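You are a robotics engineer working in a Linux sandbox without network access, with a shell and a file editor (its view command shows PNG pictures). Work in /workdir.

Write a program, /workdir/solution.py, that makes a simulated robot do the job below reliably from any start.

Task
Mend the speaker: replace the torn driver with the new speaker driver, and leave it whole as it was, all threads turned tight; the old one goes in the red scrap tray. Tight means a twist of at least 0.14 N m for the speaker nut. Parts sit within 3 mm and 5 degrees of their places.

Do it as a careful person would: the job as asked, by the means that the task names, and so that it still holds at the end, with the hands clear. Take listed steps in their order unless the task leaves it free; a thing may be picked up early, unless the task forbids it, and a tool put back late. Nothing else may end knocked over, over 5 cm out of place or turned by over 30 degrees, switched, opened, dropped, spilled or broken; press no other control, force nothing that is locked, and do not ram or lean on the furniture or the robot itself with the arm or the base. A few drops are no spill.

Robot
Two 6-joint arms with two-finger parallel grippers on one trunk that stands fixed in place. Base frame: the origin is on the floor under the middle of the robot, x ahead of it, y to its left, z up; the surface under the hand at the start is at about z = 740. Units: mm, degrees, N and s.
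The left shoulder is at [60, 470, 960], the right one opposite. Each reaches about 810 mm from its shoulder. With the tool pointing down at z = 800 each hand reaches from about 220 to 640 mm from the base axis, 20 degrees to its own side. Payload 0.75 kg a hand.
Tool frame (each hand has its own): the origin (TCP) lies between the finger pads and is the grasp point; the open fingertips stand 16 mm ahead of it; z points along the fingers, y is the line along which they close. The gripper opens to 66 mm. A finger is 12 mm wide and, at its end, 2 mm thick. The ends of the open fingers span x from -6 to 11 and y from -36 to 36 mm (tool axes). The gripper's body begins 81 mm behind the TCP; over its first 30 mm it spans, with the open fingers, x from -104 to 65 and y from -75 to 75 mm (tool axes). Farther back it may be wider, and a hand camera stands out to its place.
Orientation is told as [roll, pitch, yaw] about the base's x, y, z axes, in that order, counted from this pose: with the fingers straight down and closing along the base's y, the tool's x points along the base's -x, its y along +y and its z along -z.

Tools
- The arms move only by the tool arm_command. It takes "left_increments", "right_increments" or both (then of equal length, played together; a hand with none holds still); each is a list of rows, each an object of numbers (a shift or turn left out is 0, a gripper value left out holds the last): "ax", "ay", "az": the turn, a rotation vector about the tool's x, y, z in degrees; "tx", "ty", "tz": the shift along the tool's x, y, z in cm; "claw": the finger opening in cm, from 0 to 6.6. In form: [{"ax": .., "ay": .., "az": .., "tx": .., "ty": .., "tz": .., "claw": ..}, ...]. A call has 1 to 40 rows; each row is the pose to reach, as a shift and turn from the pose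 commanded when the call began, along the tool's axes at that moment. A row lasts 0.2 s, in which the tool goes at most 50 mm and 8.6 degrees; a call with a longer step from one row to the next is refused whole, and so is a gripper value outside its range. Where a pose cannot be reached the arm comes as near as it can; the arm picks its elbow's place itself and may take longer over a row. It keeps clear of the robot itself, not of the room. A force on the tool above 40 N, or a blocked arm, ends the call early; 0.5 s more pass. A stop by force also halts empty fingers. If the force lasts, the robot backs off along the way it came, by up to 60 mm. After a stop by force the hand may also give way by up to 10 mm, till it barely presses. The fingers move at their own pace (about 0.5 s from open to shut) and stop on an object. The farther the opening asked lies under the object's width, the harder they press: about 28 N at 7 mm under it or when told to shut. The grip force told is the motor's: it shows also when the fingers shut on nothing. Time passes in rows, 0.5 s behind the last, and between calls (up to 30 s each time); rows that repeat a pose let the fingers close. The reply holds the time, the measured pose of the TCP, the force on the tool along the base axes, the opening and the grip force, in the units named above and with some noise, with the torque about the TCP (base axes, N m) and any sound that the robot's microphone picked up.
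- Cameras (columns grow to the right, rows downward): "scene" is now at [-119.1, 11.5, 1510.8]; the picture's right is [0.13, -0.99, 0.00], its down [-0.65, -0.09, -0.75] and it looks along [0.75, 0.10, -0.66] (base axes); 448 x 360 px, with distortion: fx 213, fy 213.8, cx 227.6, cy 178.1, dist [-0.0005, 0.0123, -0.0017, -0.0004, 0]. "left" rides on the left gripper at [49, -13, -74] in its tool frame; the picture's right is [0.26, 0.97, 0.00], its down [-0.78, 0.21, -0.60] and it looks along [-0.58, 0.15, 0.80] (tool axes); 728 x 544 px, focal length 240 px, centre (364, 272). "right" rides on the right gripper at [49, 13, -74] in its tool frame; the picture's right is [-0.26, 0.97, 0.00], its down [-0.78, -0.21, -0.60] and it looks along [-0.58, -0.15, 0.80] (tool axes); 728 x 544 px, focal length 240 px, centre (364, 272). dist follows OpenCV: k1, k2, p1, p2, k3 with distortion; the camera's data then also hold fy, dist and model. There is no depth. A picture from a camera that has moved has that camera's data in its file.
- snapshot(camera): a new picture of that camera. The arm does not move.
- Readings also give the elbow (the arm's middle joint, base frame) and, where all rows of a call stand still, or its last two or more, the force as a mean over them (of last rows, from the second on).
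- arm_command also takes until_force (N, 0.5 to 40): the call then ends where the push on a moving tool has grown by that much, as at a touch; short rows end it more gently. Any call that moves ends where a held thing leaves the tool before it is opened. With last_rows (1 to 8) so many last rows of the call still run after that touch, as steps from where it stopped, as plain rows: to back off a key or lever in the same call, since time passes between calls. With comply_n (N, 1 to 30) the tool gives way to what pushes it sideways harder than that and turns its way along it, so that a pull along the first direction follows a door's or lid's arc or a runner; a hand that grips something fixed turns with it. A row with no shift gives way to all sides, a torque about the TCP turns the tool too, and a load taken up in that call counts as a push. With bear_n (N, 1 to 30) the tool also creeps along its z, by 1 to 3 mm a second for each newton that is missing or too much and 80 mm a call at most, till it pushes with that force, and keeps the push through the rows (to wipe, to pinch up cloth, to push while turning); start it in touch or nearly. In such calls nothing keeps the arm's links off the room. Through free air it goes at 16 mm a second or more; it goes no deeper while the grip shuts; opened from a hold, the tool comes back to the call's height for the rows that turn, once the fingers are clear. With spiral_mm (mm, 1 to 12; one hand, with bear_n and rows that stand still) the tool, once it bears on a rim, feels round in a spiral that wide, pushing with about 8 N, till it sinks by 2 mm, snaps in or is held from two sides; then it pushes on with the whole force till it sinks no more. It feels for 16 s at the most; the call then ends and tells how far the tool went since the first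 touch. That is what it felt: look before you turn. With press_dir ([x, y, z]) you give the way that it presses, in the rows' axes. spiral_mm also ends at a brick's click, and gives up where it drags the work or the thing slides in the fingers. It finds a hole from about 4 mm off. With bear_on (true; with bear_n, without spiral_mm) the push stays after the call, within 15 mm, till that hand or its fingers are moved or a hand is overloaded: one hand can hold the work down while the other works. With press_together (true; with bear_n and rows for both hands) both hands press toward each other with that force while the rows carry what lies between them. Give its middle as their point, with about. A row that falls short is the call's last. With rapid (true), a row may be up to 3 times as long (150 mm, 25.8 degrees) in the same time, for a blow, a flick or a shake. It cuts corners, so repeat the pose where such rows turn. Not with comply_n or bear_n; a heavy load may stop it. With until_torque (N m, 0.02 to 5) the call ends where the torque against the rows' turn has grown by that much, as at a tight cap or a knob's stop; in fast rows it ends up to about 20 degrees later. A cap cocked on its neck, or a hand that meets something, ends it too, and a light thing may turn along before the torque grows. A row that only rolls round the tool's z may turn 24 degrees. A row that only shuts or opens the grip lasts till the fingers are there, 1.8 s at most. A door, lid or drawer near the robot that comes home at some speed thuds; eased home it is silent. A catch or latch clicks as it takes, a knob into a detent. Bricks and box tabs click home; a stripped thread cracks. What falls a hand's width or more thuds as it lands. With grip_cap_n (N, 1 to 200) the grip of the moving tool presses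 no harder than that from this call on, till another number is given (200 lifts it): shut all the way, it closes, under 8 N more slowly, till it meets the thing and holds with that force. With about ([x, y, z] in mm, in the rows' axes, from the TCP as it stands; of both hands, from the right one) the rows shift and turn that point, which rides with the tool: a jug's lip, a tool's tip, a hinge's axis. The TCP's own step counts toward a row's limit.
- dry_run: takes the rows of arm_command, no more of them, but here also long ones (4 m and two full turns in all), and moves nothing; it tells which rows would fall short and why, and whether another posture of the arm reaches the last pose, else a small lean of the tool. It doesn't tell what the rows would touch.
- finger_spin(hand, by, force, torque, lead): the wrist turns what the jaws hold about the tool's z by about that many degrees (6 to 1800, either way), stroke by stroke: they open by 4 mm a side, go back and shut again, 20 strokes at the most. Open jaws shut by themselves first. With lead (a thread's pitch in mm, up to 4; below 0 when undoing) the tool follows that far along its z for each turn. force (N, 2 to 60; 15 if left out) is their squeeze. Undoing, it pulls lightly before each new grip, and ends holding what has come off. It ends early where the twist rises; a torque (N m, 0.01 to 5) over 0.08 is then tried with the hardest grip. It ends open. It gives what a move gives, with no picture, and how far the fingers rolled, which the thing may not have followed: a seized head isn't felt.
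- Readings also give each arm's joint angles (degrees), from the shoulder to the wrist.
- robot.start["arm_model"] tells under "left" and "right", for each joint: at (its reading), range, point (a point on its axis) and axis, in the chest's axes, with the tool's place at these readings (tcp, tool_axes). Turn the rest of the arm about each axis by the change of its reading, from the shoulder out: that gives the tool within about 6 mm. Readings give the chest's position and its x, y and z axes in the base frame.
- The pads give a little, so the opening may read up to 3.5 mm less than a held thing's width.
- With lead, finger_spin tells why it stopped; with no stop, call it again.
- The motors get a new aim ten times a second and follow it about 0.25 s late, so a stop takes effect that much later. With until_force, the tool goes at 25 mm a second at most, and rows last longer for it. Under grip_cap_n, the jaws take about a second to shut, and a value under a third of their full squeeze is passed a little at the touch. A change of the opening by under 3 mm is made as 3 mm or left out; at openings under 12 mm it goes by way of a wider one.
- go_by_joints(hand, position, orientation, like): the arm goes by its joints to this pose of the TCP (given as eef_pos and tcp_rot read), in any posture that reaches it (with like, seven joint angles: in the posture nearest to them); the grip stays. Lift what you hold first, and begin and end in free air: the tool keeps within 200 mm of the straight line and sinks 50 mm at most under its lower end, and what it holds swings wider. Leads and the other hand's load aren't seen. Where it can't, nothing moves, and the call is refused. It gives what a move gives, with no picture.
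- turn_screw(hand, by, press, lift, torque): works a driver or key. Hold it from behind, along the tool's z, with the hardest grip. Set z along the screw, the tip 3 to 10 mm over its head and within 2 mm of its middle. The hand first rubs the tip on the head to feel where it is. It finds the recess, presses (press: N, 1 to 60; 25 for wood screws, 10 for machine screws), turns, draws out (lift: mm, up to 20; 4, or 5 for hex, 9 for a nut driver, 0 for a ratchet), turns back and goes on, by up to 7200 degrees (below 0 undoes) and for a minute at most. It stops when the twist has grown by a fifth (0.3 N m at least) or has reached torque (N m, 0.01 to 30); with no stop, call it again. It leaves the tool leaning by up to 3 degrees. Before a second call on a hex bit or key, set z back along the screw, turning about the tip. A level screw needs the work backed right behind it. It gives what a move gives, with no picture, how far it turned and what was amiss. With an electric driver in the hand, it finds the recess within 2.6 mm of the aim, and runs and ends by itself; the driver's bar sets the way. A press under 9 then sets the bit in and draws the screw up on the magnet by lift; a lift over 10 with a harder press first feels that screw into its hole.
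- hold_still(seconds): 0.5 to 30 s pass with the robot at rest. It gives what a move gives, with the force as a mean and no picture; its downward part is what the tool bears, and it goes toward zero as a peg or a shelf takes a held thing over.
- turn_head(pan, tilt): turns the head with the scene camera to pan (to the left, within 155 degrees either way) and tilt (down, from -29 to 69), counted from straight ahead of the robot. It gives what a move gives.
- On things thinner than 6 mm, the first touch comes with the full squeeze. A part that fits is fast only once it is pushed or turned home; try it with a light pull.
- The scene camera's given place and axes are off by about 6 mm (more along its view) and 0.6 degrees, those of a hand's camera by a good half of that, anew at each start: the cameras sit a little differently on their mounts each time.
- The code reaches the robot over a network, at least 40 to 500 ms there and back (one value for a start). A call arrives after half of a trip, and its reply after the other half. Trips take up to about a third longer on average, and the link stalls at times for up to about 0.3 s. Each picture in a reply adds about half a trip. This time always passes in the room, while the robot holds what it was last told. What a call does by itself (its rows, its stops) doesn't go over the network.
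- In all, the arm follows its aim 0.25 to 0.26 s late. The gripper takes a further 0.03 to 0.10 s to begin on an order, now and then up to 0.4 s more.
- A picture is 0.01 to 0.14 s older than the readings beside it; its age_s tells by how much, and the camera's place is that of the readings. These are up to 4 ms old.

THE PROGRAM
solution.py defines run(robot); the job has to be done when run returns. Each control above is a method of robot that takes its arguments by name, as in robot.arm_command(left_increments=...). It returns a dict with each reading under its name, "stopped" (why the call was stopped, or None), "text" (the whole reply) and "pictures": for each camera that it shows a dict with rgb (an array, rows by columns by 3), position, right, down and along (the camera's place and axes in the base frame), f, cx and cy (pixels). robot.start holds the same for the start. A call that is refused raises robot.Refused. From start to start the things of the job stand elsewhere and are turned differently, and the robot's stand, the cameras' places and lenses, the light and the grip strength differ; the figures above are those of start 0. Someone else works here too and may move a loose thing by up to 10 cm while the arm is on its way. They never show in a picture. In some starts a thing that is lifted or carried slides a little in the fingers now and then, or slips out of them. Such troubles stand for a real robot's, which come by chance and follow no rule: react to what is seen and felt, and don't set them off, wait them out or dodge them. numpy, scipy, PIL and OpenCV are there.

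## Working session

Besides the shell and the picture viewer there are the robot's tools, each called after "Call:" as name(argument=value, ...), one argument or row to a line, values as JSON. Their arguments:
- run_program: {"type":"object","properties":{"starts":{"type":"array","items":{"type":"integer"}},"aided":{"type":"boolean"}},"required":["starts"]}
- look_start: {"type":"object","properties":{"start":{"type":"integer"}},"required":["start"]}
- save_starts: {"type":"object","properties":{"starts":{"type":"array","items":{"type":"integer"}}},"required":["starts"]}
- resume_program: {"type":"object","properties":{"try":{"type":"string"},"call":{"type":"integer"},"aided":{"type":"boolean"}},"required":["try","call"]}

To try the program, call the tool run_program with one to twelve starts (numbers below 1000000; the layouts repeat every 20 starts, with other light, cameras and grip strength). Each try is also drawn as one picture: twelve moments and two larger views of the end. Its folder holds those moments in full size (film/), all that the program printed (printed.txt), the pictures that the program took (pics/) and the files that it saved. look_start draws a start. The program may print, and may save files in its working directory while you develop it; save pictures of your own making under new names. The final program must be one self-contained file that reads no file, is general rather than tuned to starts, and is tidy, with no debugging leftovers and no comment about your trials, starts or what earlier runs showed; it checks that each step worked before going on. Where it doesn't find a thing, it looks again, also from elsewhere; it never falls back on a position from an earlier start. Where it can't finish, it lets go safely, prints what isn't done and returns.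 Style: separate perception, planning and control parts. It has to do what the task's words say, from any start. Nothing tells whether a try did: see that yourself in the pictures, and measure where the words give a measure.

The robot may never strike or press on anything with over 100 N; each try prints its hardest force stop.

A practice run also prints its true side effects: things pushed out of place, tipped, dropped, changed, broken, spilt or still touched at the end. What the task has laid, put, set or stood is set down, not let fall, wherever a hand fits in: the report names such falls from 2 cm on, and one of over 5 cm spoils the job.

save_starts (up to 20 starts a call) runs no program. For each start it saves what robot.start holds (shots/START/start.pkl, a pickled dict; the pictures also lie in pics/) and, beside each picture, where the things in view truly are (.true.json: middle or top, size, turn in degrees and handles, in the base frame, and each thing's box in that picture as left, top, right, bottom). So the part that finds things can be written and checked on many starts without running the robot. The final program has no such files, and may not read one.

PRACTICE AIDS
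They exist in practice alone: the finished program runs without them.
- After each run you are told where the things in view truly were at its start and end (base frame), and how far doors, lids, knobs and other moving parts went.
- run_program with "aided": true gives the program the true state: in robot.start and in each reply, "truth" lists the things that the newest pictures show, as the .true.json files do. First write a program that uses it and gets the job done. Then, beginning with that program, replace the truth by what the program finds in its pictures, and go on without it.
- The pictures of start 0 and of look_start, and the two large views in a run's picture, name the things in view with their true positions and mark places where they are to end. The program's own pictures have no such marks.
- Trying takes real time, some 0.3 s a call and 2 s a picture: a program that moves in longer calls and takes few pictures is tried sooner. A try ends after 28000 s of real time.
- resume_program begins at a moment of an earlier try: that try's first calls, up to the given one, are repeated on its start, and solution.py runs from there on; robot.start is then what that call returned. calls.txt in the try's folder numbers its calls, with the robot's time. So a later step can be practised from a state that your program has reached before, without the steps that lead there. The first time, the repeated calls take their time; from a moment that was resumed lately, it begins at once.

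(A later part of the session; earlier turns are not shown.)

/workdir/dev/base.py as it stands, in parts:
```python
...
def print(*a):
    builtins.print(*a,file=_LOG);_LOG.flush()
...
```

```bash
cd /workdir; cat src/22_parts.py src/24_fit.py
```

```text
# =============================================================================
# Perception: what the parts look like
# =============================================================================

BOARD = 750.0            # height of the work board
SEAM = 46.0              # heights over the speaker's foot: where the grille meets the body,
DECK = 51.0              # the deck with the wells,
PLATE_SEAT = 61.0        # the underside of the clamp plate,
NUT_SEAT = 70.0          # its top,
STUD_TOP = 79.0          # and the tips of the studs
GRILLE_HEIGHT, PLATE_HEIGHT, DRIVER_HEIGHT, NUT_HEIGHT = 42.0, 9.0, 26.0, 12.0
DRIVER_SEAT = PLATE_SEAT - DRIVER_HEIGHT
WELL_X, STUD_X = 27.0, 70.0

SOLID, TEAL, BRIGHT, BRASS, BROWN, RED = range(6)


class Outline:
    """Points on a part's edges, in its own frame (origin under its middle, x along it).

    Each edge parts a high from a low region of one colour layer; high and low lead from the
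    edge into them, at most by depth. An edge counts only where its wall faces the camera.
    """

    FIELDS = ("points", "tangents", "high", "low", "wall", "depth", "layer")

    def __init__(self, *fields):
        for name, values in zip(self.FIELDS, fields):
            setattr(self, name, values)

    def __add__(self, other):
        return Outline(*(np.concatenate([getattr(self, n), getattr(other, n)]) for n in self.FIELDS))

    def __getitem__(self, chosen):
        return Outline(*(getattr(self, n)[chosen] for n in self.FIELDS))

    def __len__(self):
        return len(self.points)

    def at(self, x, z):
        moved = self[:]
        moved.points = self.points + [x, 0, z]
        return moved

    def faces(self, eye):
        """Which edges show from these eye positions, given in the part's frame."""
        towards = unit(np.asarray(eye)[..., None, :] - self.points)
        return ((towards * self.wall).sum(axis=-1) > 0.06) | ~self.wall.any(axis=1)


def edge(kind, layer, z, radius, half_x=None, half_y=None, depth=8.0):
    """A level edge round a circle or a rounded rectangle.

    Kinds: "face" bounds a top, "hole" an opening in it, "far" a top where it stands out against
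    the background, "foot" and "brim" the lower and upper end of a wall's colour.
    """
    straight = np.array([(half_x or radius) - radius, (half_y or radius) - radius])
    per_corner = int(np.clip(radius / 2, 3, 9))
    points, normals = [], []
    for quarter, corner in enumerate(([1, 1], [-1, 1], [-1, -1], [1, -1])):
        for angle in np.radians(90 * (quarter + (np.arange(per_corner) + 0.5) / per_corner)):
            normals.append([np.cos(angle), np.sin(angle)])
            points.append(straight * corner + radius * np.array(normals[-1]))
    for axis, spacing in ((0, 3.0), (1, 7.0)):
        length = straight[1 - axis]
        for sign in (1, -1):
            for along in np.linspace(-length, length, int(2 * length / spacing)):
                normals.append(np.roll([sign, 0], axis))
                points.append(np.roll([sign * (straight[axis] + radius), along], axis))
    count = len(points)
    out, up = np.c_[normals, np.zeros(count)], np.tile(UP, (count, 1))
    high, low, wall = {"face": (-out, out, 0 * out), "hole": (out, -out, 0 * out), "far": (-out, out, -out),
                       "foot": (up, out, out), "brim": (-up, up, out)}[kind]
    return Outline(np.c_[points, np.full(count, z)], np.cross(UP, out), high, low, wall,
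                   np.full(count, depth), np.full(count, layer))


CASE = (6.0, 90.0, 28.0)
GRILLE = edge("far", SOLID, GRILLE_HEIGHT, *CASE, depth=20) + edge("foot", SOLID, 0, *CASE, depth=20)
PLATE_TOP = (edge("face", BRIGHT, PLATE_HEIGHT, 5.0, 83.0, 23.0)
             + edge("hole", BRIGHT, PLATE_HEIGHT, 16.0, depth=5).at(WELL_X, 0)
             + edge("hole", BRIGHT, PLATE_HEIGHT, 16.0, depth=5).at(-WELL_X, 0))
PLATE = PLATE_TOP + edge("far", SOLID, PLATE_HEIGHT, 5.0, 83.0, 23.0) + edge("foot", SOLID, 0, 5.0, 83.0, 23.0)
NUT = edge("far", BRASS, NUT_HEIGHT, 11.0, depth=6) + edge("foot", BRASS, 0, 11.0, depth=6)
CONE = edge("hole", BRIGHT, DRIVER_HEIGHT, 16.0, depth=2) + edge("face", BRIGHT, DRIVER_HEIGHT, 5.5, depth=4)
DRIVER = CONE + edge("far", SOLID, DRIVER_HEIGHT, 20.0, depth=10) + edge("foot", SOLID, 16.0, 20.0, depth=10)
TORN = (edge("hole", BROWN, DRIVER_HEIGHT, 16.0, depth=2) + edge("far", BROWN, DRIVER_HEIGHT, 20.0, depth=2)
        + edge("foot", BROWN, 16.0, 20.0, depth=2))
TRAY = edge("far", RED, 20.0, 8.0, 45.0, 50.0, depth=20) + edge("foot", RED, 0, 8.0, 45.0, 50.0, depth=15)

FOOT = edge("foot", TEAL, 0, *CASE, depth=20)
CLOSED = FOOT + edge("brim", TEAL, SEAM, *CASE, depth=20) + edge("far", SOLID, SEAM + GRILLE_HEIGHT, *CASE, depth=20)
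LEDGE = edge("far", SOLID, SEAM, *CASE, depth=20)
PLATED = FOOT + PLATE_TOP.at(0, PLATE_SEAT)
BARE = FOOT + LEDGE + edge("hole", TEAL, SEAM, 4.0, 87.5, 25.5, depth=2)
WELL = edge("face", TEAL, DECK, 13.0, depth=6)


# =============================================================================
# Perception: finding a part in a picture
# =============================================================================

BOARD_COLOUR = np.array([120.0, 155.0, 134.0])


def ramp(values, low, high):
    return np.clip((values - low) / (high - low), 0, 1)


def board_colour(rgb):
    """The green board's colour in this picture, or None if too little of it shows."""
    pixels = rgb[::4, ::4].reshape(-1, 3) + 1.0
    u, v = np.log(pixels[:, 1] / pixels[:, 0]), np.log(pixels[:, 2] / pixels[:, 1])
    green = pixels[(u - v > 0.2) & (u > 0.08) & (u < 0.7) & (v < 0.08) & (pixels[:, 1] > 45)]
    if len(green) < 120:
        return None
    return np.median(green / green[:, 1:2], axis=0) * np.percentile(green[:, 1], 65)


def colour_layers(rgb, board):
    """How much each pixel looks like each of the parts' materials."""
    level = np.log(rgb * (BOARD_COLOUR / board).astype(np.float32) + 4)
    u, v = level[..., 1] - level[..., 0], level[..., 2] - level[..., 1]
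    lit = ramp(level.max(axis=2), 2.9, 3.4)
    return np.dstack([
        ramp(np.hypot(u - 0.25, v + 0.14), 0.08, 0.24),
        ramp(u, 0.3, 0.6) * ramp(v, -0.17, -0.05) * lit,
        1.6 * level.mean(axis=2),
        ramp(-v, 0.3, 0.8) * ramp(u, -0.7, -0.5) * lit,
        ramp(-u, 0.1, 0.4) * ramp(-v, 0.1, 0.35) * lit,
        ramp(-u, 0.4, 0.8) * ramp(v, -0.45, -0.25) * lit]).astype(np.float32)


class View:
    """One picture, with the camera's pose and the solids (with their poses) that may hide things."""

    def __init__(self, picture, camera, board, screens=()):
        self.lens, self.camera, self.screens = Lens(picture), camera, list(screens)
        rgb = picture["rgb"]
        if "dist" in picture:
            given = np.array([[picture["f"], 0, picture["cx"]], [0, picture["fy"], picture["cy"]], [0, 0, 1]])
            wanted = np.array([[picture["f"], 0, picture["cx"]], [0, picture["f"], picture["cy"]], [0, 0, 1]])
            rgb = cv2.undistort(rgb, given, np.array(picture["dist"], float), None, wanted)
        self.rgb = cv2.GaussianBlur(rgb.astype(np.float32), (0, 0), 0.8)
        self.layers = colour_layers(self.rgb, board)

    def project(self, points):
        return self.lens.project(self.camera, points)

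    def shows(self, points, screens=()):
        """Which of these points lie in the picture with nothing before them."""
        seen = self.lens.inside(self.project(points)) & (self.camera.local(points)[:, 2] > 15)
        for solid, pose in self.screens + list(screens):
            seen &= ~solid.hides(pose, self.camera.p, points)
        return seen

    def layer_at(self, points, layer):
        """A colour layer's values at these points; NaN outside the picture."""
        pixels = self.project(points)
        index = np.clip(np.rint(pixels).astype(int), 0, self.lens.size - 1)
        return np.where(self.lens.inside(pixels, 0), self.layers[index[..., 1], index[..., 0], layer], np.nan)

    def clear(self, points):
        """A quick test for many points: does the sight to the table there pass the fingers?"""
        if not hasattr(self, "open_sight"):
            grid = np.dstack(np.meshgrid(*(np.arange(4, n + 8, 8) for n in self.lens.size)))
            far = self.camera.p + 100 * self.lens.rays(self.camera, grid.reshape(-1, 2))
            hidden = [solid.hides(pose, self.camera.p, far) for solid, pose in self.screens]
            self.open_sight = ~np.any(hidden + [np.zeros(len(far), bool)], axis=0).reshape(grid.shape[:2])
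        index = np.clip(self.project(points).astype(int), 0, self.lens.size - 1) // 8
        return self.open_sight[index[..., 1], index[..., 0]]


class Match:
    """An outline laid on a picture: its pose, how many edge points showed and which share of them fit.

    What the edges alone say about a step s from that pose: they cost s.weight.s - 2 pull.s.
    """

    def __init__(self, pose, count=0, share=0.0, weight=None, pull=None):
        self.pose, self.count, self.share, self.weight, self.pull = pose, count, share, weight, pull

    def good(self, share=0.55):
        return self.count >= 12 and self.share >= share


def rough_scores(view, outline, pose, steps, reach):
    """How well the outline suits the colours when the pose is moved by each of the steps."""
    axes = Rotation.from_rotvec(steps[:, 3:], degrees=True).as_matrix() @ pose.R
    origins = pose.p + steps[:, :3]
    high, low = (np.einsum("kij,nj->kni", axes, points, optimize=True) + origins[:, None] for points in (
        outline.points + outline.high * np.minimum(outline.depth, reach)[:, None],
        outline.points + outline.low * reach))
    contrast = np.clip(view.layer_at(high, outline.layer) - view.layer_at(low, outline.layer), -1, 1)
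    seen = outline.faces(np.einsum("kji,kj->ki", axes, view.camera.p - origins))
    seen &= np.isfinite(contrast) & view.clear(low)
    return np.where(seen, contrast, 0).sum(axis=1) / (seen.sum(axis=1) + 0.12 * len(outline))


def rough_poses(view, outline, pose, spread, keep=3):
    """The likeliest few poses within a covariance, by drawing many and breeding the best."""
    rng = np.random.default_rng(0)
    outline = outline[::max(1, len(outline) // 90)]
    values, vectors = np.linalg.eigh(spread)
    root = vectors * np.sqrt(np.maximum(values, 0))
    size = np.abs(outline.points).max()
    effect = np.linalg.norm(root * np.repeat([1, np.radians(size)], 3)[:, None], axis=0) + 1e-9
    pixel = np.linalg.norm(pose.p - view.camera.p) / view.lens.f
    reach = float(np.clip(effect.max(), 2.0, max(min(outline.depth.max(), 12.0), 2 * pixel)))
    draws = rng.normal(size=(int(np.clip(300 * effect.max() / reach, 300, 6000)), 6)) * 1.4
    draws[0] = 0
    while True:
        scores = rough_scores(view, outline, pose, draws @ root.T, reach) - 0.004 * (draws ** 2).sum(axis=1)
        best = []
        for draw in draws[np.argsort(-scores)[:200]]:
            if all(np.abs((draw - other) * effect).max() > reach for other in best):
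                best.append(draw)
        if reach <= max(2.0, 1.5 * pixel):
            return [pose.moved(root @ draw) for draw in best[:keep]]
        parents = np.repeat(best[:12], 70, axis=0)
        draws = np.vstack([best[:12], parents + rng.normal(size=parents.shape) * np.minimum(0.6 * reach / effect, 0.7)])
        reach *= 0.65


def edge_shifts(view, outline, pose, reach, screens):
    """Looks across each visible edge point: the points, their normals in the picture,
    how far off the edge lies along these and whether there is one."""
    outline = outline[outline.faces(pose.local(view.camera.p))]
    outline = outline[view.shows(pose.apply(outline.points), screens)]
    if len(outline) == 0:
        return np.zeros((0, 3)), np.zeros((0, 2)), np.zeros(0), np.zeros(0, bool)
    pixels, along, inward, outward = (view.project(pose.apply(outline.points + 0.1 * way))
                                      for way in (0, outline.tangents, outline.high, outline.low))
    along = unit(along - pixels)
    normals = along[:, ::-1] * [-1, 1]
    normals *= np.sign(((outward - inward) * normals).sum(axis=1))[:, None]

    def across(image, places):
        spots = pixels[:, None] + places[..., None] * normals[:, None]
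        return sum(sample(image, spots + k * along[:, None]) for k in (-1, 0, 1)) / 3

    places = np.arange(-reach - 2, reach + 2.01, 0.5)
    layers = np.concatenate([across(view.layers[..., k:k + 3].copy(), places) for k in (0, 3)], axis=2)
    profiles = layers[np.arange(len(outline)), :, outline.layer]
    falls = np.minimum(profiles[:, :-6] - profiles[:, 6:], 1.2) * (1 - 0.3 * (places[3:-3] / reach) ** 2)
    shifts, strength = peaks(falls, places[3:-3])
    near = np.arange(-2.5, 2.6, 0.5)
    colours = across(view.rgb, shifts[:, None] + near)
    extra, _ = peaks(np.linalg.norm(colours[:, 4:] - colours[:, :-4], axis=2), near[2:-2])
    return pose.apply(outline.points), normals, shifts + extra, strength > 0.16


def refine(view, outline, pose, prior, spread, screens):
    """Draws a pose onto the edges in the picture."""
    stiffness = np.linalg.inv(spread + 1e-4 * np.eye(6))
    for reach in (7, 5, 3, 2.5, 2.5):
        points, normals, shifts, found = edge_shifts(view, outline, pose, reach, screens(pose))
        if found.sum() < 6:
            return Match(pose)
        pixels = view.project(points)
        ways = list(np.eye(3)) + [np.radians(np.cross(axis, points - pose.p)) for axis in np.eye(3)]
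        slopes = np.array([((view.project(points + 0.01 * way) - pixels) * normals).sum(axis=1) for way in ways]).T * 100
        trust = found * min(1.0, 40 / found.sum()) / 0.4 ** 2
        step = np.zeros(6)
        for scale in np.array([3.0, 1.5, 1.0, 1.0]) * reach / 5:
            weights = trust / (1 + ((slopes @ step - shifts) / scale) ** 2)
            weight, pull = slopes.T @ (slopes * weights[:, None]), slopes.T @ (weights * shifts)
            step = np.linalg.solve(weight + stiffness, pull - stiffness @ prior.step_to(pose))
        pose = pose.moved(step)
    fitting = found & (np.abs(slopes @ step - shifts) < 1.0)
    return Match(pose, len(points), float(fitting.mean()), weight, pull - weight @ step)


def find(view, outline, pose, spread, screens=lambda pose: ()):
    """The best match of an outline near a pose. The spread is a covariance of steps, or six
    standard deviations; screens gives the solids that ride with the part and hide some of it."""
    spread = np.diag(np.square(spread)) if np.ndim(spread) == 1 else spread
    matches = [refine(view, outline, start, pose, spread, screens)
               for start in [pose] + rough_poses(view, outline, pose, spread)]
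    return max(matches, key=lambda match: match.share * match.count / (match.count + 10))
```

```bash
cd /workdir; cat src/40_control.py dev/env.py dev/hack.py dev/e2.py
```

```text
# =============================================================================
# Control: one arm
# =============================================================================

OPEN = 66.0
JOINT_PLAY = np.array([0.25, 0.62, 0.22, 0.14, 0.10, 0.22])


class Hand:
    """Moves one arm. Poses given to it are true ones: it allows for the joints' misreading,
    for their friction and for the sag under a load."""

    def __init__(self, robot, side):
        self.robot, self.side = robot, side
        self.chain = Chain(robot.start, side)
        self.q = np.array(robot.start[side + "_joint angles"], float)[Chain.JOINTS]
        self.offset = np.zeros(6)   # true joint angles less the read ones
        self.lag = np.zeros(6)      # commanded joint angles less the read ones
        self.sag = np.zeros(6)      # the part of the lag that a load causes
        self.absorb(robot.start)

    def absorb(self, reply):
        """Takes over the readings of a reply."""
        side = self.side
        axes = Rotation.from_euler("xyz", reply[side + "_tcp_rot"], degrees=True).as_matrix()
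        rough = np.array(reply[side + "_joint angles"], float)[Chain.JOINTS]
        exact = self.chain.solve(Pose(reply[side + "_eef_pos"], axes @ TOOL_DOWN), rough)
        q = rough if exact is None or np.abs(exact - rough).max() > 1.0 else exact
        self.lag -= q - self.q
        self.q = q
        self.opening = float(reply[side + "_grip_width"])
        self.squeeze = float(reply[side + "_grasp_force"])
        self.force = np.array(reply[side + "_force"], float)
        self.torque = np.array(reply[side + "_ft_torque"], float)
        self.stopped, self.text = reply["stopped"], reply["text"]

    @property
    def pose(self):
        return self.chain.pose(self.q + self.offset)

    def rows(self, commands, opening=None):
        """Rows for arm_command that lead through these commanded joint angles."""
        start = self.chain.pose(self.q + self.lag).inverse()
        rows = []
        for q in commands:
            step = start @ self.chain.pose(q)
            row = dict(zip(("tx", "ty", "tz", "ax", "ay", "az"),
                           map(float, np.r_[step.p / 10, turn_vector(step.R)])))
            if opening is not None:
                row["claw"] = float(np.clip(opening, 0, OPEN)) / 10
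            rows.append(row)
        return rows

    def send(self, commands, opening=None, free=True, **options):
        """Plays commanded joint angles; free tells that the hand meets nothing."""
        commands = self.spaced(commands)
        for first in range(0, len(commands), 40):
            part = commands[first:first + 40]
            reply = self.robot.arm_command(**{self.side + "_increments": self.rows(part, opening)}, **options)
            self.lag = part[-1] - self.q
            self.absorb(reply)
            note(f"  {self.side[0]} t={reply['time']} n={len(part)} p={self.pose.p.round(1)} lag={self.lag.round(1)} F={self.force} T={self.torque} w={self.opening} g={self.squeeze} {options} {extra(reply)}")  # DBG
            if self.stopped or free:
                self.lag = self.sag + np.clip(self.lag - self.sag, -JOINT_PLAY, JOINT_PLAY)
            if self.stopped:
                break
        return not self.stopped

    def spaced(self, commands):
        """Splits steps that are too long for one row."""
        result, last = [], self.q + self.lag
        for q in commands:
            step = self.chain.pose(last).step_to(self.chain.pose(q))
            count = int(max(np.linalg.norm(step[:3]) / 44, np.linalg.norm(step[3:]) / 7.8,
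                            np.abs(q - last).max() / 12)) + 1
            if np.abs(q - last)[:5].max() < 1e-6:
                count = int(abs(q[5] - last[5]) / 23) + 1
            result += [last + (q - last) * k / count for k in range(1, count + 1)]
            last = q
        return result

    def led(self, path):
        """Commands that make the joints follow a path: each leads by its friction's play."""
        commands, last, lag = [], self.q, self.lag
        for q in path:
            lag = np.where(np.abs(q - last) > 0.03, self.sag + np.sign(q - last) * JOINT_PLAY, lag)
            commands.append(q + lag)
            last = np.where(np.abs(q - last) > 0.03, q, last)
        return commands

    def line(self, goal, pace):
        """Read joint angles along the straight way to a pose, at most pace mm apart."""
        start, q = self.pose, self.q + self.offset
        step = start.step_to(goal)
        count = int(np.ceil(1.3 * max(np.linalg.norm(step[:3]) / pace, np.linalg.norm(step[3:]) / 7.0, 0.5)))
        path = []
        for share in eased(count):
            q = self.chain.solve(start.moved(step * share), q)
            if self.chain.slack(q) < 0:
                raise Trouble(f"the {self.side} hand cannot reach {goal.p.round()}")
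            path.append(q - self.offset)
        return path

    def move(self, goal, pace=30.0, opening=None, **options):
        """Goes straight to a pose; False if the robot stopped it on the way."""
        return self.send(self.led(self.line(goal, pace)), opening, **options)

    def swing(self, goal, opening=None):
        """Goes to a pose joint by joint, in the standard posture."""
        end = self.chain.posture(goal)
        if self.chain.slack(end) < 0:
            raise Trouble(f"the {self.side} hand cannot reach {goal.p.round()}")
        change = end - self.offset - self.q
        step = self.pose.step_to(goal)
        count = int(1.3 * max(np.linalg.norm(step[:3]) / 32, np.abs(change).max() / 7)) + 1
        return self.send(self.led([self.q + change * share for share in eased(count)]), opening)

    def settle(self, goal, tolerance=0.6, tries=5):
        """Works off what is left to a pose in free air; returns the sideways error."""
        for _ in range(tries):
            error = self.pose.step_to(goal)
            if np.linalg.norm(error[:2]) < tolerance and abs(error[2]) < 2 * tolerance \
                    and np.linalg.norm(error[3:]) < tolerance:
                break
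            self.send(self.led(self.line(goal, 10.0)) * 1)
        return float(np.linalg.norm(self.pose.step_to(goal)[:2]))

    def grip(self, opening, **options):
        """Moves the fingers alone."""
        self.send([self.q + self.lag] * 2, opening, free=False, **options)


def eased(count):
    """Shares of a way that start and end gently."""
    shares = np.arange(1, count + 1) / count
    return 0.5 * shares + 0.5 * shares ** 2 * (3 - 2 * shares)
import glob,os,pickle,json,sys,time
os.chdir('/tmp')
for _f in sorted(glob.glob('/workdir/src/[1-9]*.py')): exec(compile(open(_f).read(),_f,'exec'))
os.chdir('/workdir')
def note(*a): print(*a)
np.set_printoptions(precision=2,suppress=True,linewidth=220)
def start(i): return pickle.load(open(f'/workdir/shots/{i}/start.pkl','rb'))
def truths(i):
    d={}
    for c in ['scene','left','right']:
        for t in json.load(open(f'/workdir/shots/{i}/pics/000_{c}.true.json'))['things']: d[t['name']]=t
    return d
def dots(im,uv,col,r=1):
    for q in np.asarray(uv).reshape(-1,2):
        if np.abs(q).max()<3000: cv2.circle(im,(int(q[0]*8),int(q[1]*8)),int(8*r),col,-1,cv2.LINE_AA,3)
def grid(ims,cols,out,sc=1.0):
    ims=[cv2.resize(i,None,fx=sc,fy=sc,interpolation=cv2.INTER_AREA if sc<1 else cv2.INTER_CUBIC) if sc!=1 else i for i in ims]
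    while len(ims)%cols: ims.append(ims[0]*0)
    cv2.imwrite(out,np.vstack([np.hstack(ims[i:i+cols]) for i in range(0,len(ims),cols)]))
def mkview(d,offset=None,chain=None):
    tool=chain.pose(d['q']+(d['offset'] if offset is None else offset));m=Pose(*d['mount'])
    b=board_colour(d['pic']['rgb'])
    v=View(d['pic'],tool@m,b,[(s,tool) for s in finger_solids(d['w'])]);v.tool=tool;return v
def draw(v,outline,m,im=None,screens=(),sc=1):
    if im is None:
        im=np.clip(v.rgb[:,:,::-1],0,255).astype(np.uint8).copy()
        if sc!=1: im=cv2.resize(im,None,fx=sc,fy=sc,interpolation=cv2.INTER_CUBIC)
    P,n,s,f=edge_shifts(v,outline,m.pose,2.5,screens)
    if len(P):
        uv=(v.project(P)+.5)*sc-.5;ok=f&(np.abs(s)<1);dots(im,uv[ok],(0,255,0),1);dots(im,uv[f&~ok],(0,200,255),1);dots(im,uv[~f],(0,0,255),1)
    return im
from scipy.optimize import least_squares
from scipy.ndimage import map_coordinates
def camT(p):
    R=np.array([p['right'],p['down'],p['along']]).T;U,_,V=np.linalg.svd(R);return U@V,np.array(p['position'],float)
def proj(P,R,t,p):
    c=(P-t)@R;return c[:,:2]/c[:,2:3]*p['f']+[p['cx'],p['cy']],c[:,2]
def rrect(a,b,r,z,step=4):
    P=[];N=[]
    for sx,sy,a0 in((1,1,0),(-1,1,90),(-1,-1,180),(1,-1,270)):
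        for an in np.radians(a0+np.array([15,45,75])):
            n=np.array([np.cos(an),np.sin(an),0]);P.append(np.array([sx*(a-r),sy*(b-r),z])+r*n);N.append(n)
    for s in(1,-1):
        for x in np.arange(-(a-r)+1,a-r,step):P.append([x,s*b,z]);N.append([0,s,0])
        for y in np.arange(-(b-r)+1,b-r,step/2):P.append([s*a,y,z]);N.append([s,0,0])
    P=np.array(P,float);N=np.array(N,float)
    return P,np.cross([0,0,1],N),N
def speaker_edges(eye,r=6):
    P=[];T=[]
    for z,alls in((838,1),(796,0),(750,0)):
        p,t,n=rrect(90,28,r,z);vis=((eye-p)*n).sum(1)/np.linalg.norm(eye-p,axis=1)
        k=(vis<-0.02)|(vis>.1) if alls else vis>.12
        P.append(p[k]);T.append(t[k])
    return np.vstack(P),np.vstack(T)
def sample0(img,uv):
    return cv2.remap(img,uv[...,0].astype(np.float32),uv[...,1].astype(np.float32),cv2.INTER_LINEAR,borderMode=cv2.BORDER_REPLICATE)
def search(img,uv,n,rng):
    s=np.arange(-rng-1,rng+1.01,.5)
    tt=np.c_[-n[:,1],n[:,0]]
    pr=sum(sample0(img,uv[:,None]+s[None,:,None]*n[:,None]+k*tt[:,None]) for k in(-1,0,1))/3
    g=np.linalg.norm(pr[:,4:]-pr[:,:-4],axis=2);s=s[2:-2]
    i=np.clip(g.argmax(1),1,len(s)-2);k=np.arange(len(i))
    a,b,c=g[k,i-1],g[k,i],g[k,i+1]
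    return s[i]+.5*np.clip(.5*(a-c)/np.minimum(a-2*b+c,-1e-9),-1,1),b
def fit_closed(p,c,yaw,draw=None,r=6):
    img=np.sqrt(cv2.GaussianBlur(p['rgb'].astype(np.float32),(0,0),.8)/255)
    R,t=camT(p);Ro=Rotation.from_euler('z',yaw,degrees=True).as_matrix();o=np.r_[c[:2],0]
    R=Ro.T@R;t=Ro.T@(t-o);piv=np.array([0,0,820.])
    g=p['rgb'].astype(float).max(2);dark=cv2.dilate((cv2.GaussianBlur(g,(0,0),1.5)<45).astype(np.uint8),np.ones((7,7)))
    def pose(x):
        d=Rotation.from_rotvec(x[3:],degrees=True).as_matrix();return d@R,d@(t-piv)+piv+x[:3]
    def setup(x):
        Rc,tc=pose(x);P,T=speaker_edges(tc,r);uv,z=proj(P,Rc,tc,p);u2,_=proj(P+T*.1,Rc,tc,p)
        k=(z>5)&(uv[:,0]>3)&(uv[:,0]<724)&(uv[:,1]>3)&(uv[:,1]<540)
        k[k]=dark[uv[k,1].astype(int),uv[k,0].astype(int)]==0
        d=(u2-uv)[k];d/=np.linalg.norm(d,axis=1)[:,None]
        return P[k],uv[k],np.c_[-d[:,1],d[:,0]]
    best=None
    rs=np.random.RandomState(0)
    for tr in range(12):
        x=np.zeros(6) if tr==0 else rs.randn(6)*[5,5,3,2,2,2]
        for rng in(14,10,6,4,2.5,2):
            P,uv,n=setup(x);off,st=search(img,uv,n,rng);tg=uv+off[:,None]*n;w=np.clip(st/.05,0,1)
            f=lambda y:np.r_[((proj(P,*pose(y),p)[0]-tg)*n).sum(1)*w,y/[20,20,20,8,8,8]]
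            x=least_squares(f,x,loss='cauchy',f_scale=max(.4,rng/5),max_nfev=10).x
        res=((proj(P,*pose(x),p)[0]-tg)*n).sum(1);sc=((np.abs(res)<.7)*w).mean()
        if best is None or sc>best[0]:best=(sc,x,np.median(np.abs(res)),P,res)
        if sc>.85:break
    sc,x,med,P,res=best
    Rc,tc=pose(x)
    if draw is not None:
        for q,e in zip(proj(P,Rc,tc,p)[0],res):cv2.circle(draw,(int(q[0]*8),int(q[1]*8)),8,(0,255,0) if abs(e)<.7 else (0,0,255),-1,cv2.LINE_AA,3)
    return Ro@Rc,Ro@tc+o,sc,med

DATA=[]
def snap(H,tag=''):
    rep=H.robot.snapshot(camera=H.side);p=rep['pictures'][H.side]
    DATA.append(dict(tag=tag,side=H.side,pic=p,q=H.q.copy(),offset=H.offset.copy(),w=H.opening,truth=rep.get('truth'),mount=(H.mount.p,H.mount.R)))
    note('SNAP',len(DATA)-1,tag,H.side,things(rep));return p
def save(): pickle.dump(DATA,open('data.pkl','wb'))
def calib(H,sp,tag=''):
    p=dict(snap(H,tag));c=H.pose@H.mount
    p.update(right=c.R[:,0],down=c.R[:,1],along=c.R[:,2],position=c.p)
    Rc,tc,sc,med=fit_closed(p,sp.p,sp.yaw)
    T=Pose(tc,Rc)@H.mount.inverse();note('CAL',H.side,round(sc,2),H.pose.step_to(T))
    if sc>.5:
        q=H.q+H.offset;o=H.offset.copy()
        for k in range(6):
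            t,J=H.chain.forward(H.q+o);W=np.array([1,1,1,3,3,3.])[:,None]*3
            o+=np.linalg.solve((J*W).T@(J*W)+np.eye(6)/9,(J*W).T@(W[:,0]*t.step_to(T))-(o-H.offset)/9)
        H.offset=o;note('  off',o,H.pose.step_to(T))
def setup(robot):
    L=Hand(robot,'left');R=Hand(robot,'right')
    for H in(L,R):H.mount=fit_mount(H.side,robot.start['pictures'][H.side],H.opening)[0]
    return L,R

def restore(robot,f):
    S=pickle.load(open(f,'rb'));st=dict(S['start']);st.update({k:v for k,v in robot.start.items() if k.startswith(('left_','right_'))})
    class Rb:
        start=st
        def __getattr__(s,k): return getattr(robot,k)
    rb=Rb();HH=[]
    for side,(o,p,R,lag) in zip(('left','right'),S['H']):
        H=Hand(rb,side);H.offset=o;H.mount=Pose(p,R);HH.append(H)
    rep=robot.hold_still(seconds=.5)
    for H in HH:
        H.absorb(rep);H.lag=np.zeros(6)
    return HH[0],HH[1],Pose.level(*S['sp']),rep
def truepose(T,name,yaw):
    b=[t for t in T if t['name']==name][0]
    return Pose.level([*b['centre'][:2],0],yaw+wrap(b['yaw']-yaw,180))
def brief(robot,*names):
    return [t for t in things(robot.hold_still(seconds=.5)) if t[0] in names]
def roll(H,by,step=22,**k):
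    n=int(np.ceil(abs(by)/step));c=H.q+H.lag
    return H.send([c+np.r_[0,0,0,0,0,by*i/n] for i in range(1,n+1)],free=False,**k)
def tr(H,name,near=None):
    T=[t for t in H.robot.snapshot(camera='scene')['truth']+H.robot.snapshot(camera=H.side)['truth'] if t['name']==name]
    if near is not None: T.sort(key=lambda t:np.linalg.norm(np.array(t['centre'][:2])-near[:2]))
    return np.array(T[0]['centre']),T[0]['yaw']
def spk(H):
    c,y=tr(H,'speaker body');return Pose.level([*c[:2],0],90+wrap(y-90,180))
def over(H,g,h=22,opening=None,tag=''):
    H.move(g.raised(h),opening=opening);H.settle(g.raised(h));snap(H,tag+'hover');H.move(g,10)
def put(H,g,opening,tag=''):
    H.move(g.raised(90));snap(H,tag+'carry');H.move(g.raised(10));H.move(g.raised(-6),4,until_force=4);H.grip(opening);snap(H,tag+'put');H.move(g.raised(35));snap(H,tag+'left');H.move(g.raised(110));snap(H,tag+'high')
def where(H,name,near):
    T=[t for t in H.robot.hold_still(seconds=.5)['truth'] if t['name']==name]
    T.sort(key=lambda t:np.linalg.norm(np.array(t['centre'][:2])-near[:2]))
    return np.array(T[0]['centre']),T[0]['yaw'],T[0]['tilt']
def trial(H,name,target,g,h,offs,spiral=False,bear=6):
    """g: tool pose with the part seated; h: hover height"""
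    for o in offs:
        gg=g.shifted(np.r_[o,0.]);H.move(gg.raised(h));H.settle(gg.raised(h));snap(H,'try')
        c0=where(H,name,target)
        if spiral:
            H.move(gg.raised(h-6),4)
            H.send([H.q+H.lag]*3,free=False,bear_n=bear,spiral_mm=5);note('   ',extra(dict(text=H.text)))
        else: H.move(gg.raised(-5),4,until_force=5)
        c=where(H,name,target);note('TRY',name,o,'hover',c0[0]-target,c0[1:],'end',c[0]-target,c[1:],'tcp',H.pose.p-g.p,H.force,brief(H.robot,'body'))
        H.lag=np.clip(H.lag,-1,1);H.move(Pose(H.pose.p*[1,1,0]+UP*(g.p[2]+h),g.R),10)
def run(robot):
    try: job(robot)
    finally: save()
def job(robot):
    L,R=setup(robot)
    b=[t for t in robot.start['truth'] if t['name']=='speaker body'][0]
    sp=Pose.level([*b['centre'][:2],0],b['yaw']+180);yaw=sp.yaw
    L.swing(tool_pose([330,400,1000]))
    R.swing(tool_pose(sp.apply([-90,0,920]),yaw,15));calib(R,sp);calib(R,sp)
    hold=tool_pose(sp.apply([-55,0,779]),yaw,55)
    pre=hold.shifted(-hold.R[:,2]*70+UP*20)
    R.swing(pre);calib(R,sp)
    pre=hold.shifted(sp.R[:,0]*-60+UP*8)
    R.move(pre);calib(R,sp);R.settle(pre,1.0)
    L.swing(tool_pose(sp.apply([30,0,920]),yaw,0));calib(L,sp);calib(L,sp)
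    pull=tool_pose(sp.apply([0,0,822]),yaw,-15)
    L.move(pull.raised(45));calib(L,sp);L.settle(pull.raised(45),1.0)
    R.move(hold,10);snap(R,'hold')
    R.grip(0);snap(R,'held')
    L.move(pull,10);snap(L,'pull');L.grip(0)
    K=np.radians([60,200,180,70,55,20.])
    def lagfor(H,F): return (H.chain.forward(H.q)[1][:3].T@F*(180/np.pi)/1000)/K
    r0=R.q.copy();dr=lagfor(R,-UP*22)
    R.send([r0+dr*k/6 for k in range(1,7)],free=False)
    l0=L.q.copy();dl=lagfor(L,UP)
    for k in range(8,40,3):
        L.send([l0+dl*k]*2,free=False)
        if 'pop' in L.text or L.pose.p[2]>828: break
    L.sag=dl*1.0
    L.move(pull.raised(14),10);snap(R,'gap');L.move(pull.raised(70),10)
    R.send([r0+dr*k/4 for k in (3,2,1,0)],free=False);R.grip(66);R.move(pre,15);R.move(pre.raised(80));snap(R,'side')
    R.swing(tool_pose([330,-250,1000]))
    down=tool_pose(sp.apply([0,-110,776]),yaw,-15)
    L.move(down.raised(116));snap(L,'carry');L.move(down.raised(12));L.move(down.raised(-6),4,until_force=5);L.grip(66);L.sag*=0;L.move(down.raised(120));snap(L,'grille')
    for x,z in((0,930),(0,880),(70,900),(70,865),(-70,900),(-70,865)):
        L.move(tool_pose(sp.apply([x,0,z]),yaw));snap(L,'open')
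    sp=truepose(DATA[-1]['truth'],'speaker body',yaw)
    pickle.dump(dict(start={k:v for k,v in robot.start.items() if k!='pictures'},H=[(H.offset,H.mount.p,H.mount.R,H.lag) for H in(L,R)],sp=(sp.p,sp.yaw)),open('/workdir/dev/state12.pkl','wb'))
    g=tool_pose(sp.apply([-70,0,838]),yaw)
    L.move(g.raised(22),opening=40);L.settle(g.raised(22));snap(L,'hover');L.move(g,10);snap(L,'atnut')
    for i in range(5):
        rep=robot.finger_spin(hand='left',by=-360,force=20,lead=-1.5);L.absorb(rep);note('SPIN',L.pose.p,L.pose.yaw,L.opening,L.q,extra(rep));snap(L,'spun')
        if L.opening<25 and L.squeeze>5: break
def truepose(T,name,yaw):
    b=[t for t in T if t['name']==name][0]
    return Pose.level([*b['centre'][:2],0],yaw+wrap(b['yaw']-yaw,180))
```

```bash
cd /workdir; cat dev/show.py dev/dims.py dev/e3.py lg.sh; python3 - <<'E'
import pickle
for r in ('012','016','017','018'):
    D=pickle.load(open(f'runs/{r}_start12/data.pkl','rb'))
    print(r,[(i,d['tag'],d['side'][0]) for i,d in enumerate(D)])
E
ls runs; ls shots
```

```text
import pickle,sys,cv2,numpy as np
# show.py data.pkl cols scale crop idx...
D=pickle.load(open(sys.argv[1]+'/data.pkl','rb'));cols=int(sys.argv[2]);sc=float(sys.argv[3]);crop=sys.argv[4]
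ims=[]
for i in map(int,sys.argv[5:]):
    im=cv2.rotate(D[i]['pic']['rgb'][:,:,::-1].copy(),cv2.ROTATE_180)
    if crop!='-':
        a,b,c,d=map(int,crop.split(','));im=im[b:d,a:c]
    im=cv2.resize(im,None,fx=sc,fy=sc,interpolation=cv2.INTER_AREA if sc<1 else cv2.INTER_CUBIC)
    cv2.putText(im,f"{i} {D[i]['tag']}",(5,15),0,0.5,(0,255,255),1);ims.append(im)
while len(ims)%cols: ims.append(ims[0]*0)
cv2.imwrite('/workdir/pics/a.png',np.vstack([np.hstack(ims[i:i+cols]) for i in range(0,len(ims),cols)]))
exec(open('/workdir/dev/env.py').read())
st=start(12);C={s:Chain(st,s) for s in('left','right')}
DD={k:pickle.load(open(f'runs/{k:03d}_start12/data.pkl','rb')) for k in(12,16,17,18)}
def fitdims(build,P0,name,pics,z=750,pick=0,spread=[4,4,3,1,1,2],out='a',sc=1,inhand=False):
    V=[];keys=list(P0);p=np.array([P0[k] for k in keys],float);B=lambda p:build(**dict(zip(keys,p)))
    for k,i in pics:
        d=DD[k][i];v=mkview(d,chain=C[d['side']]);T=[t for t in d['truth'] if t['name']==name]
        T.sort(key=lambda t:np.linalg.norm(np.array(t['centre'])-v.tool.p));t=T[0]
        pose=Pose.level([*t['centre'][:2],t['foot_top_z'][0] if z is None else z],t['yaw'])
        if name=='speaker body': pose=Pose.level(pose.p,90+wrap(t['yaw']-90,180))
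        m=find(v,B(p),pose,spread);V.append([v,m.pose,pose])
    for it in range(8):
        O=B(p);dO=[(B(p+1e-3*e).points-O.points)/1e-3 for e in np.eye(len(p))];H=np.eye(len(p))/3**2;g=H@(np.array(list(P0.values()))-p);st_=[]
        for w in V:
            v,pose,pr=w;k=np.where(O.faces(pose.local(v.camera.p)))[0];k=k[v.shows(pose.apply(O.points[k]))]
            P,n,s,f=edge_shifts(v,O,pose,4 if it<3 else 2.5,());uv=v.project(P)
            ways=list(np.eye(3))+[np.radians(np.cross(a,P-pose.p)) for a in np.eye(3)]+[d[k]@pose.R.T for d in dO]
            J=np.array([((v.project(P+.01*a)-uv)*n).sum(1) for a in ways]).T*100
            W=f/(1+(s/(1.5 if it<3 else .7))**2)/.5**2;A=J.T@(J*W[:,None]);b=J.T@(W*s)
            S=np.diag(1/np.square(spread));A[:6,:6]+=S;b[:6]-=S@pr.step_to(pose)
            K=np.linalg.inv(A[:6,:6]);H+=A[6:,6:]-A[6:,:6]@K@A[:6,6:];g+=b[6:]-A[6:,:6]@K@b[:6];st_.append((K,A,b))
        dp=np.linalg.solve(H,g);p+=dp
        for w,(K,A,b) in zip(V,st_): w[1]=w[1].moved(K@(b[:6]-A[:6,6:]@dp))
    print(name,{k:(round(a,2),round(e,2)) for k,a,e in zip(keys,p.tolist(),np.sqrt(np.diag(np.linalg.inv(H))).tolist())})
    ims=[]
    for v,pose,pr in V:
        P,n,s,f=edge_shifts(v,B(p),pose,2.5,());print('  ',len(P),round((f&(abs(s)<1)).mean(),2),pr.step_to(pose))
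        im=draw(v,B(p),Match(pose),sc=sc);c=(v.project(pose.p+UP*10)*sc).astype(int);r=190
        im=cv2.copyMakeBorder(im,r,r,r,r,0);c=np.clip(c,0,[727*sc,543*sc]);ims.append(cv2.rotate(im[c[1]:c[1]+2*r,c[0]:c[0]+2*r],cv2.ROTATE_180))
    grid(ims[:8],4,f'pics/{out}.png')
def run(robot):
    try: job(robot)
    finally: save()
def job(robot):
    L,R,sp,rep=restore(robot,'/workdir/dev/state12.pkl')
    L.move(L.pose.raised(60))
    # left camera looks towards -y at the new driver, low
    for p,yaw,lean in (([393,365,800],-90,55),([393,360,785],-90,60),([393,342,800],-90,20),([392,290,780],-90,45)):
        L.swing(tool_pose(np.add(p,[0,0,130]),yaw,lean));L.move(tool_pose(p,yaw,lean));snap(L,'side');L.move(L.pose.raised(130))
    L.swing(tool_pose([330,420,1000]))
    sp=spk(L)
    for x,z,lean in ((-60,850,55),(-50,835,60),(-27,850,40),(-60,850,25),(-10,850,0)):
        g=tool_pose(sp.apply([x,0,z]),sp.yaw,lean)
        R.swing(g.raised(70));R.move(g);snap(R,'stud');R.move(g.raised(70))
d=$(ls -d runs/* | tail -1); cat $d/log.txt | sed "s/\.0,/,/g; s/\.0\]/]/g; s/; the commanded pose.*//; s/(the readings are from after the stop)//" | awk '/^SNAP/{printf "%s %s; ",$2,$3;next} !/^  [lr]/ || /stopped/ || /heard/' | cut -c1-330; tail $d/printed.txt; tail -1 $d/calls.txt
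012 [(0, '', 'r'), (1, '', 'r'), (2, '', 'r'), (3, '', 'r'), (4, '', 'l'), (5, '', 'l'), (6, '', 'l'), (7, 'hold', 'r'), (8, 'held', 'r'), (9, 'pull', 'l'), (10, 'gap', 'r'), (11, 'side', 'r'), (12, 'carry', 'l'), (13, 'grille', 'l'), (14, 'open', 'l'), (15, 'open', 'l'), (16, 'open', 'l'), (17, 'open', 'l'), (18, 'open', 'l'), (19, 'open', 'l'), (20, 'hover', 'l'), (21, 'atnut', 'l'), (22, 'spun', 'l'), (23, 'spun', 'l'), (24, 'spun', 'l'), (25, 'spun', 'l'), (26, 'spun', 'l')]
016 [(0, 'nuthover', 'l'), (1, 'nutheld', 'l'), (2, 'nutup', 'l'), (3, 'nutcarry', 'l'), (4, 'nutput', 'l'), (5, 'nutleft', 'l'), (6, 'nuthigh', 'l'), (7, 'nut2hover', 'l'), (8, 'nutup', 'l'), (9, 'nutcarry', 'l'), (10, 'nutput', 'l'), (11, 'nutleft', 'l'), (12, 'nuthigh', 'l'), (13, 'nonuts', 'l'), (14, 'nonuts', 'l'), (15, 'nonuts', 'l'), (16, 'platehover', 'l'), (17, 'plateheld', 'l'), (18, 'plateup', 'l'), (19, 'platecarry', 'l'), (20, 'plateput', 'l'), (21, 'plateleft', 'l'), (22, 'platehigh', 'l'), (23, 'noplate', 'l'), (24, 'noplate', 'l'), (25, 'noplate', 'l'), (26, 'noplate', 'l'), (27, 'noplate', 'l'), (28, 'tornhover', 'l'), (29, 'tornheld', 'l'), (30, 'tornup', 'l'), (31, 'torncarry', 'l'), (32, 'tornput', 'l'), (33, 'tornleft', 'l'), (34, 'tornhigh', 'l'), (35, 'empty', 'l'), (36, 'empty', 'l'), (37, 'empty', 'l'), (38, 'empty', 'l')]
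017 [(0, 'newhigh', 'l'), (1, 'newhover', 'l'), (2, 'newheld', 'l'), (3, 'newup', 'l'), (4, 'newcarry', 'l'), (5, 'try', 'l'), (6, 'try', 'l'), (7, 'try', 'l'), (8, 'try', 'l'), (9, 'try', 'l'), (10, 'try', 'l'), (11, 'try', 'l'), (12, 'try', 'l'), (13, 'try', 'l'), (14, 'newin', 'l'), (15, 'platehover', 'l'), (16, 'plateheld', 'l'), (17, 'plateup', 'l'), (18, 'platecarry', 'l'), (19, 'try', 'l'), (20, 'try', 'l'), (21, 'try', 'l'), (22, 'try', 'l'), (23, 'try', 'l'), (24, 'try', 'l'), (25, 'try', 'l'), (26, 'try', 'l'), (27, 'try', 'l'), (28, 'platein', 'l')]
018 [(0, 'side', 'l'), (1, 'side', 'l'), (2, 'side', 'l'), (3, 'side', 'l'), (4, 'stud', 'r'), (5, 'stud', 'r'), (6, 'stud', 'r'), (7, 'stud', 'r')]
002_start1
003_start0
004_start0
005_start0
005_start1
005_start2
006_start1
006_start3
006_start4
006_start6
006_start9
007_start4
008_start13
008_start19
008_start4
009_start4
010_start12
011_start12
012_start12
013_start12
014_start12
015_start12
016_start12
017_start12
018_start12
0
1
10
11
12
13
14
15
16
17
18
19
2
3
4
5
6
7
8
9
```

View /workdir/start0/pics/000_scene.png

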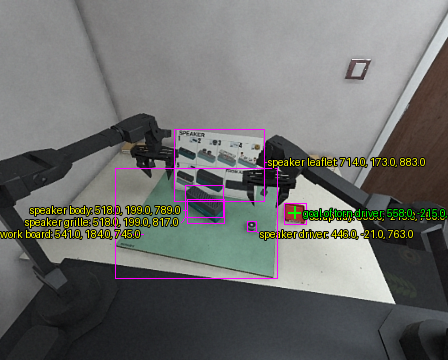

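```bash
cd /workdir; python3 dev/show.py runs/016_start12 3 0.7 - 14 23 25 35 37 18 ; cp pics/a.png pics/b.png; python3 dev/show.py runs/017_start12 3 0.7 - 2 5 14 18 19 28
```

```text
(no output)
```

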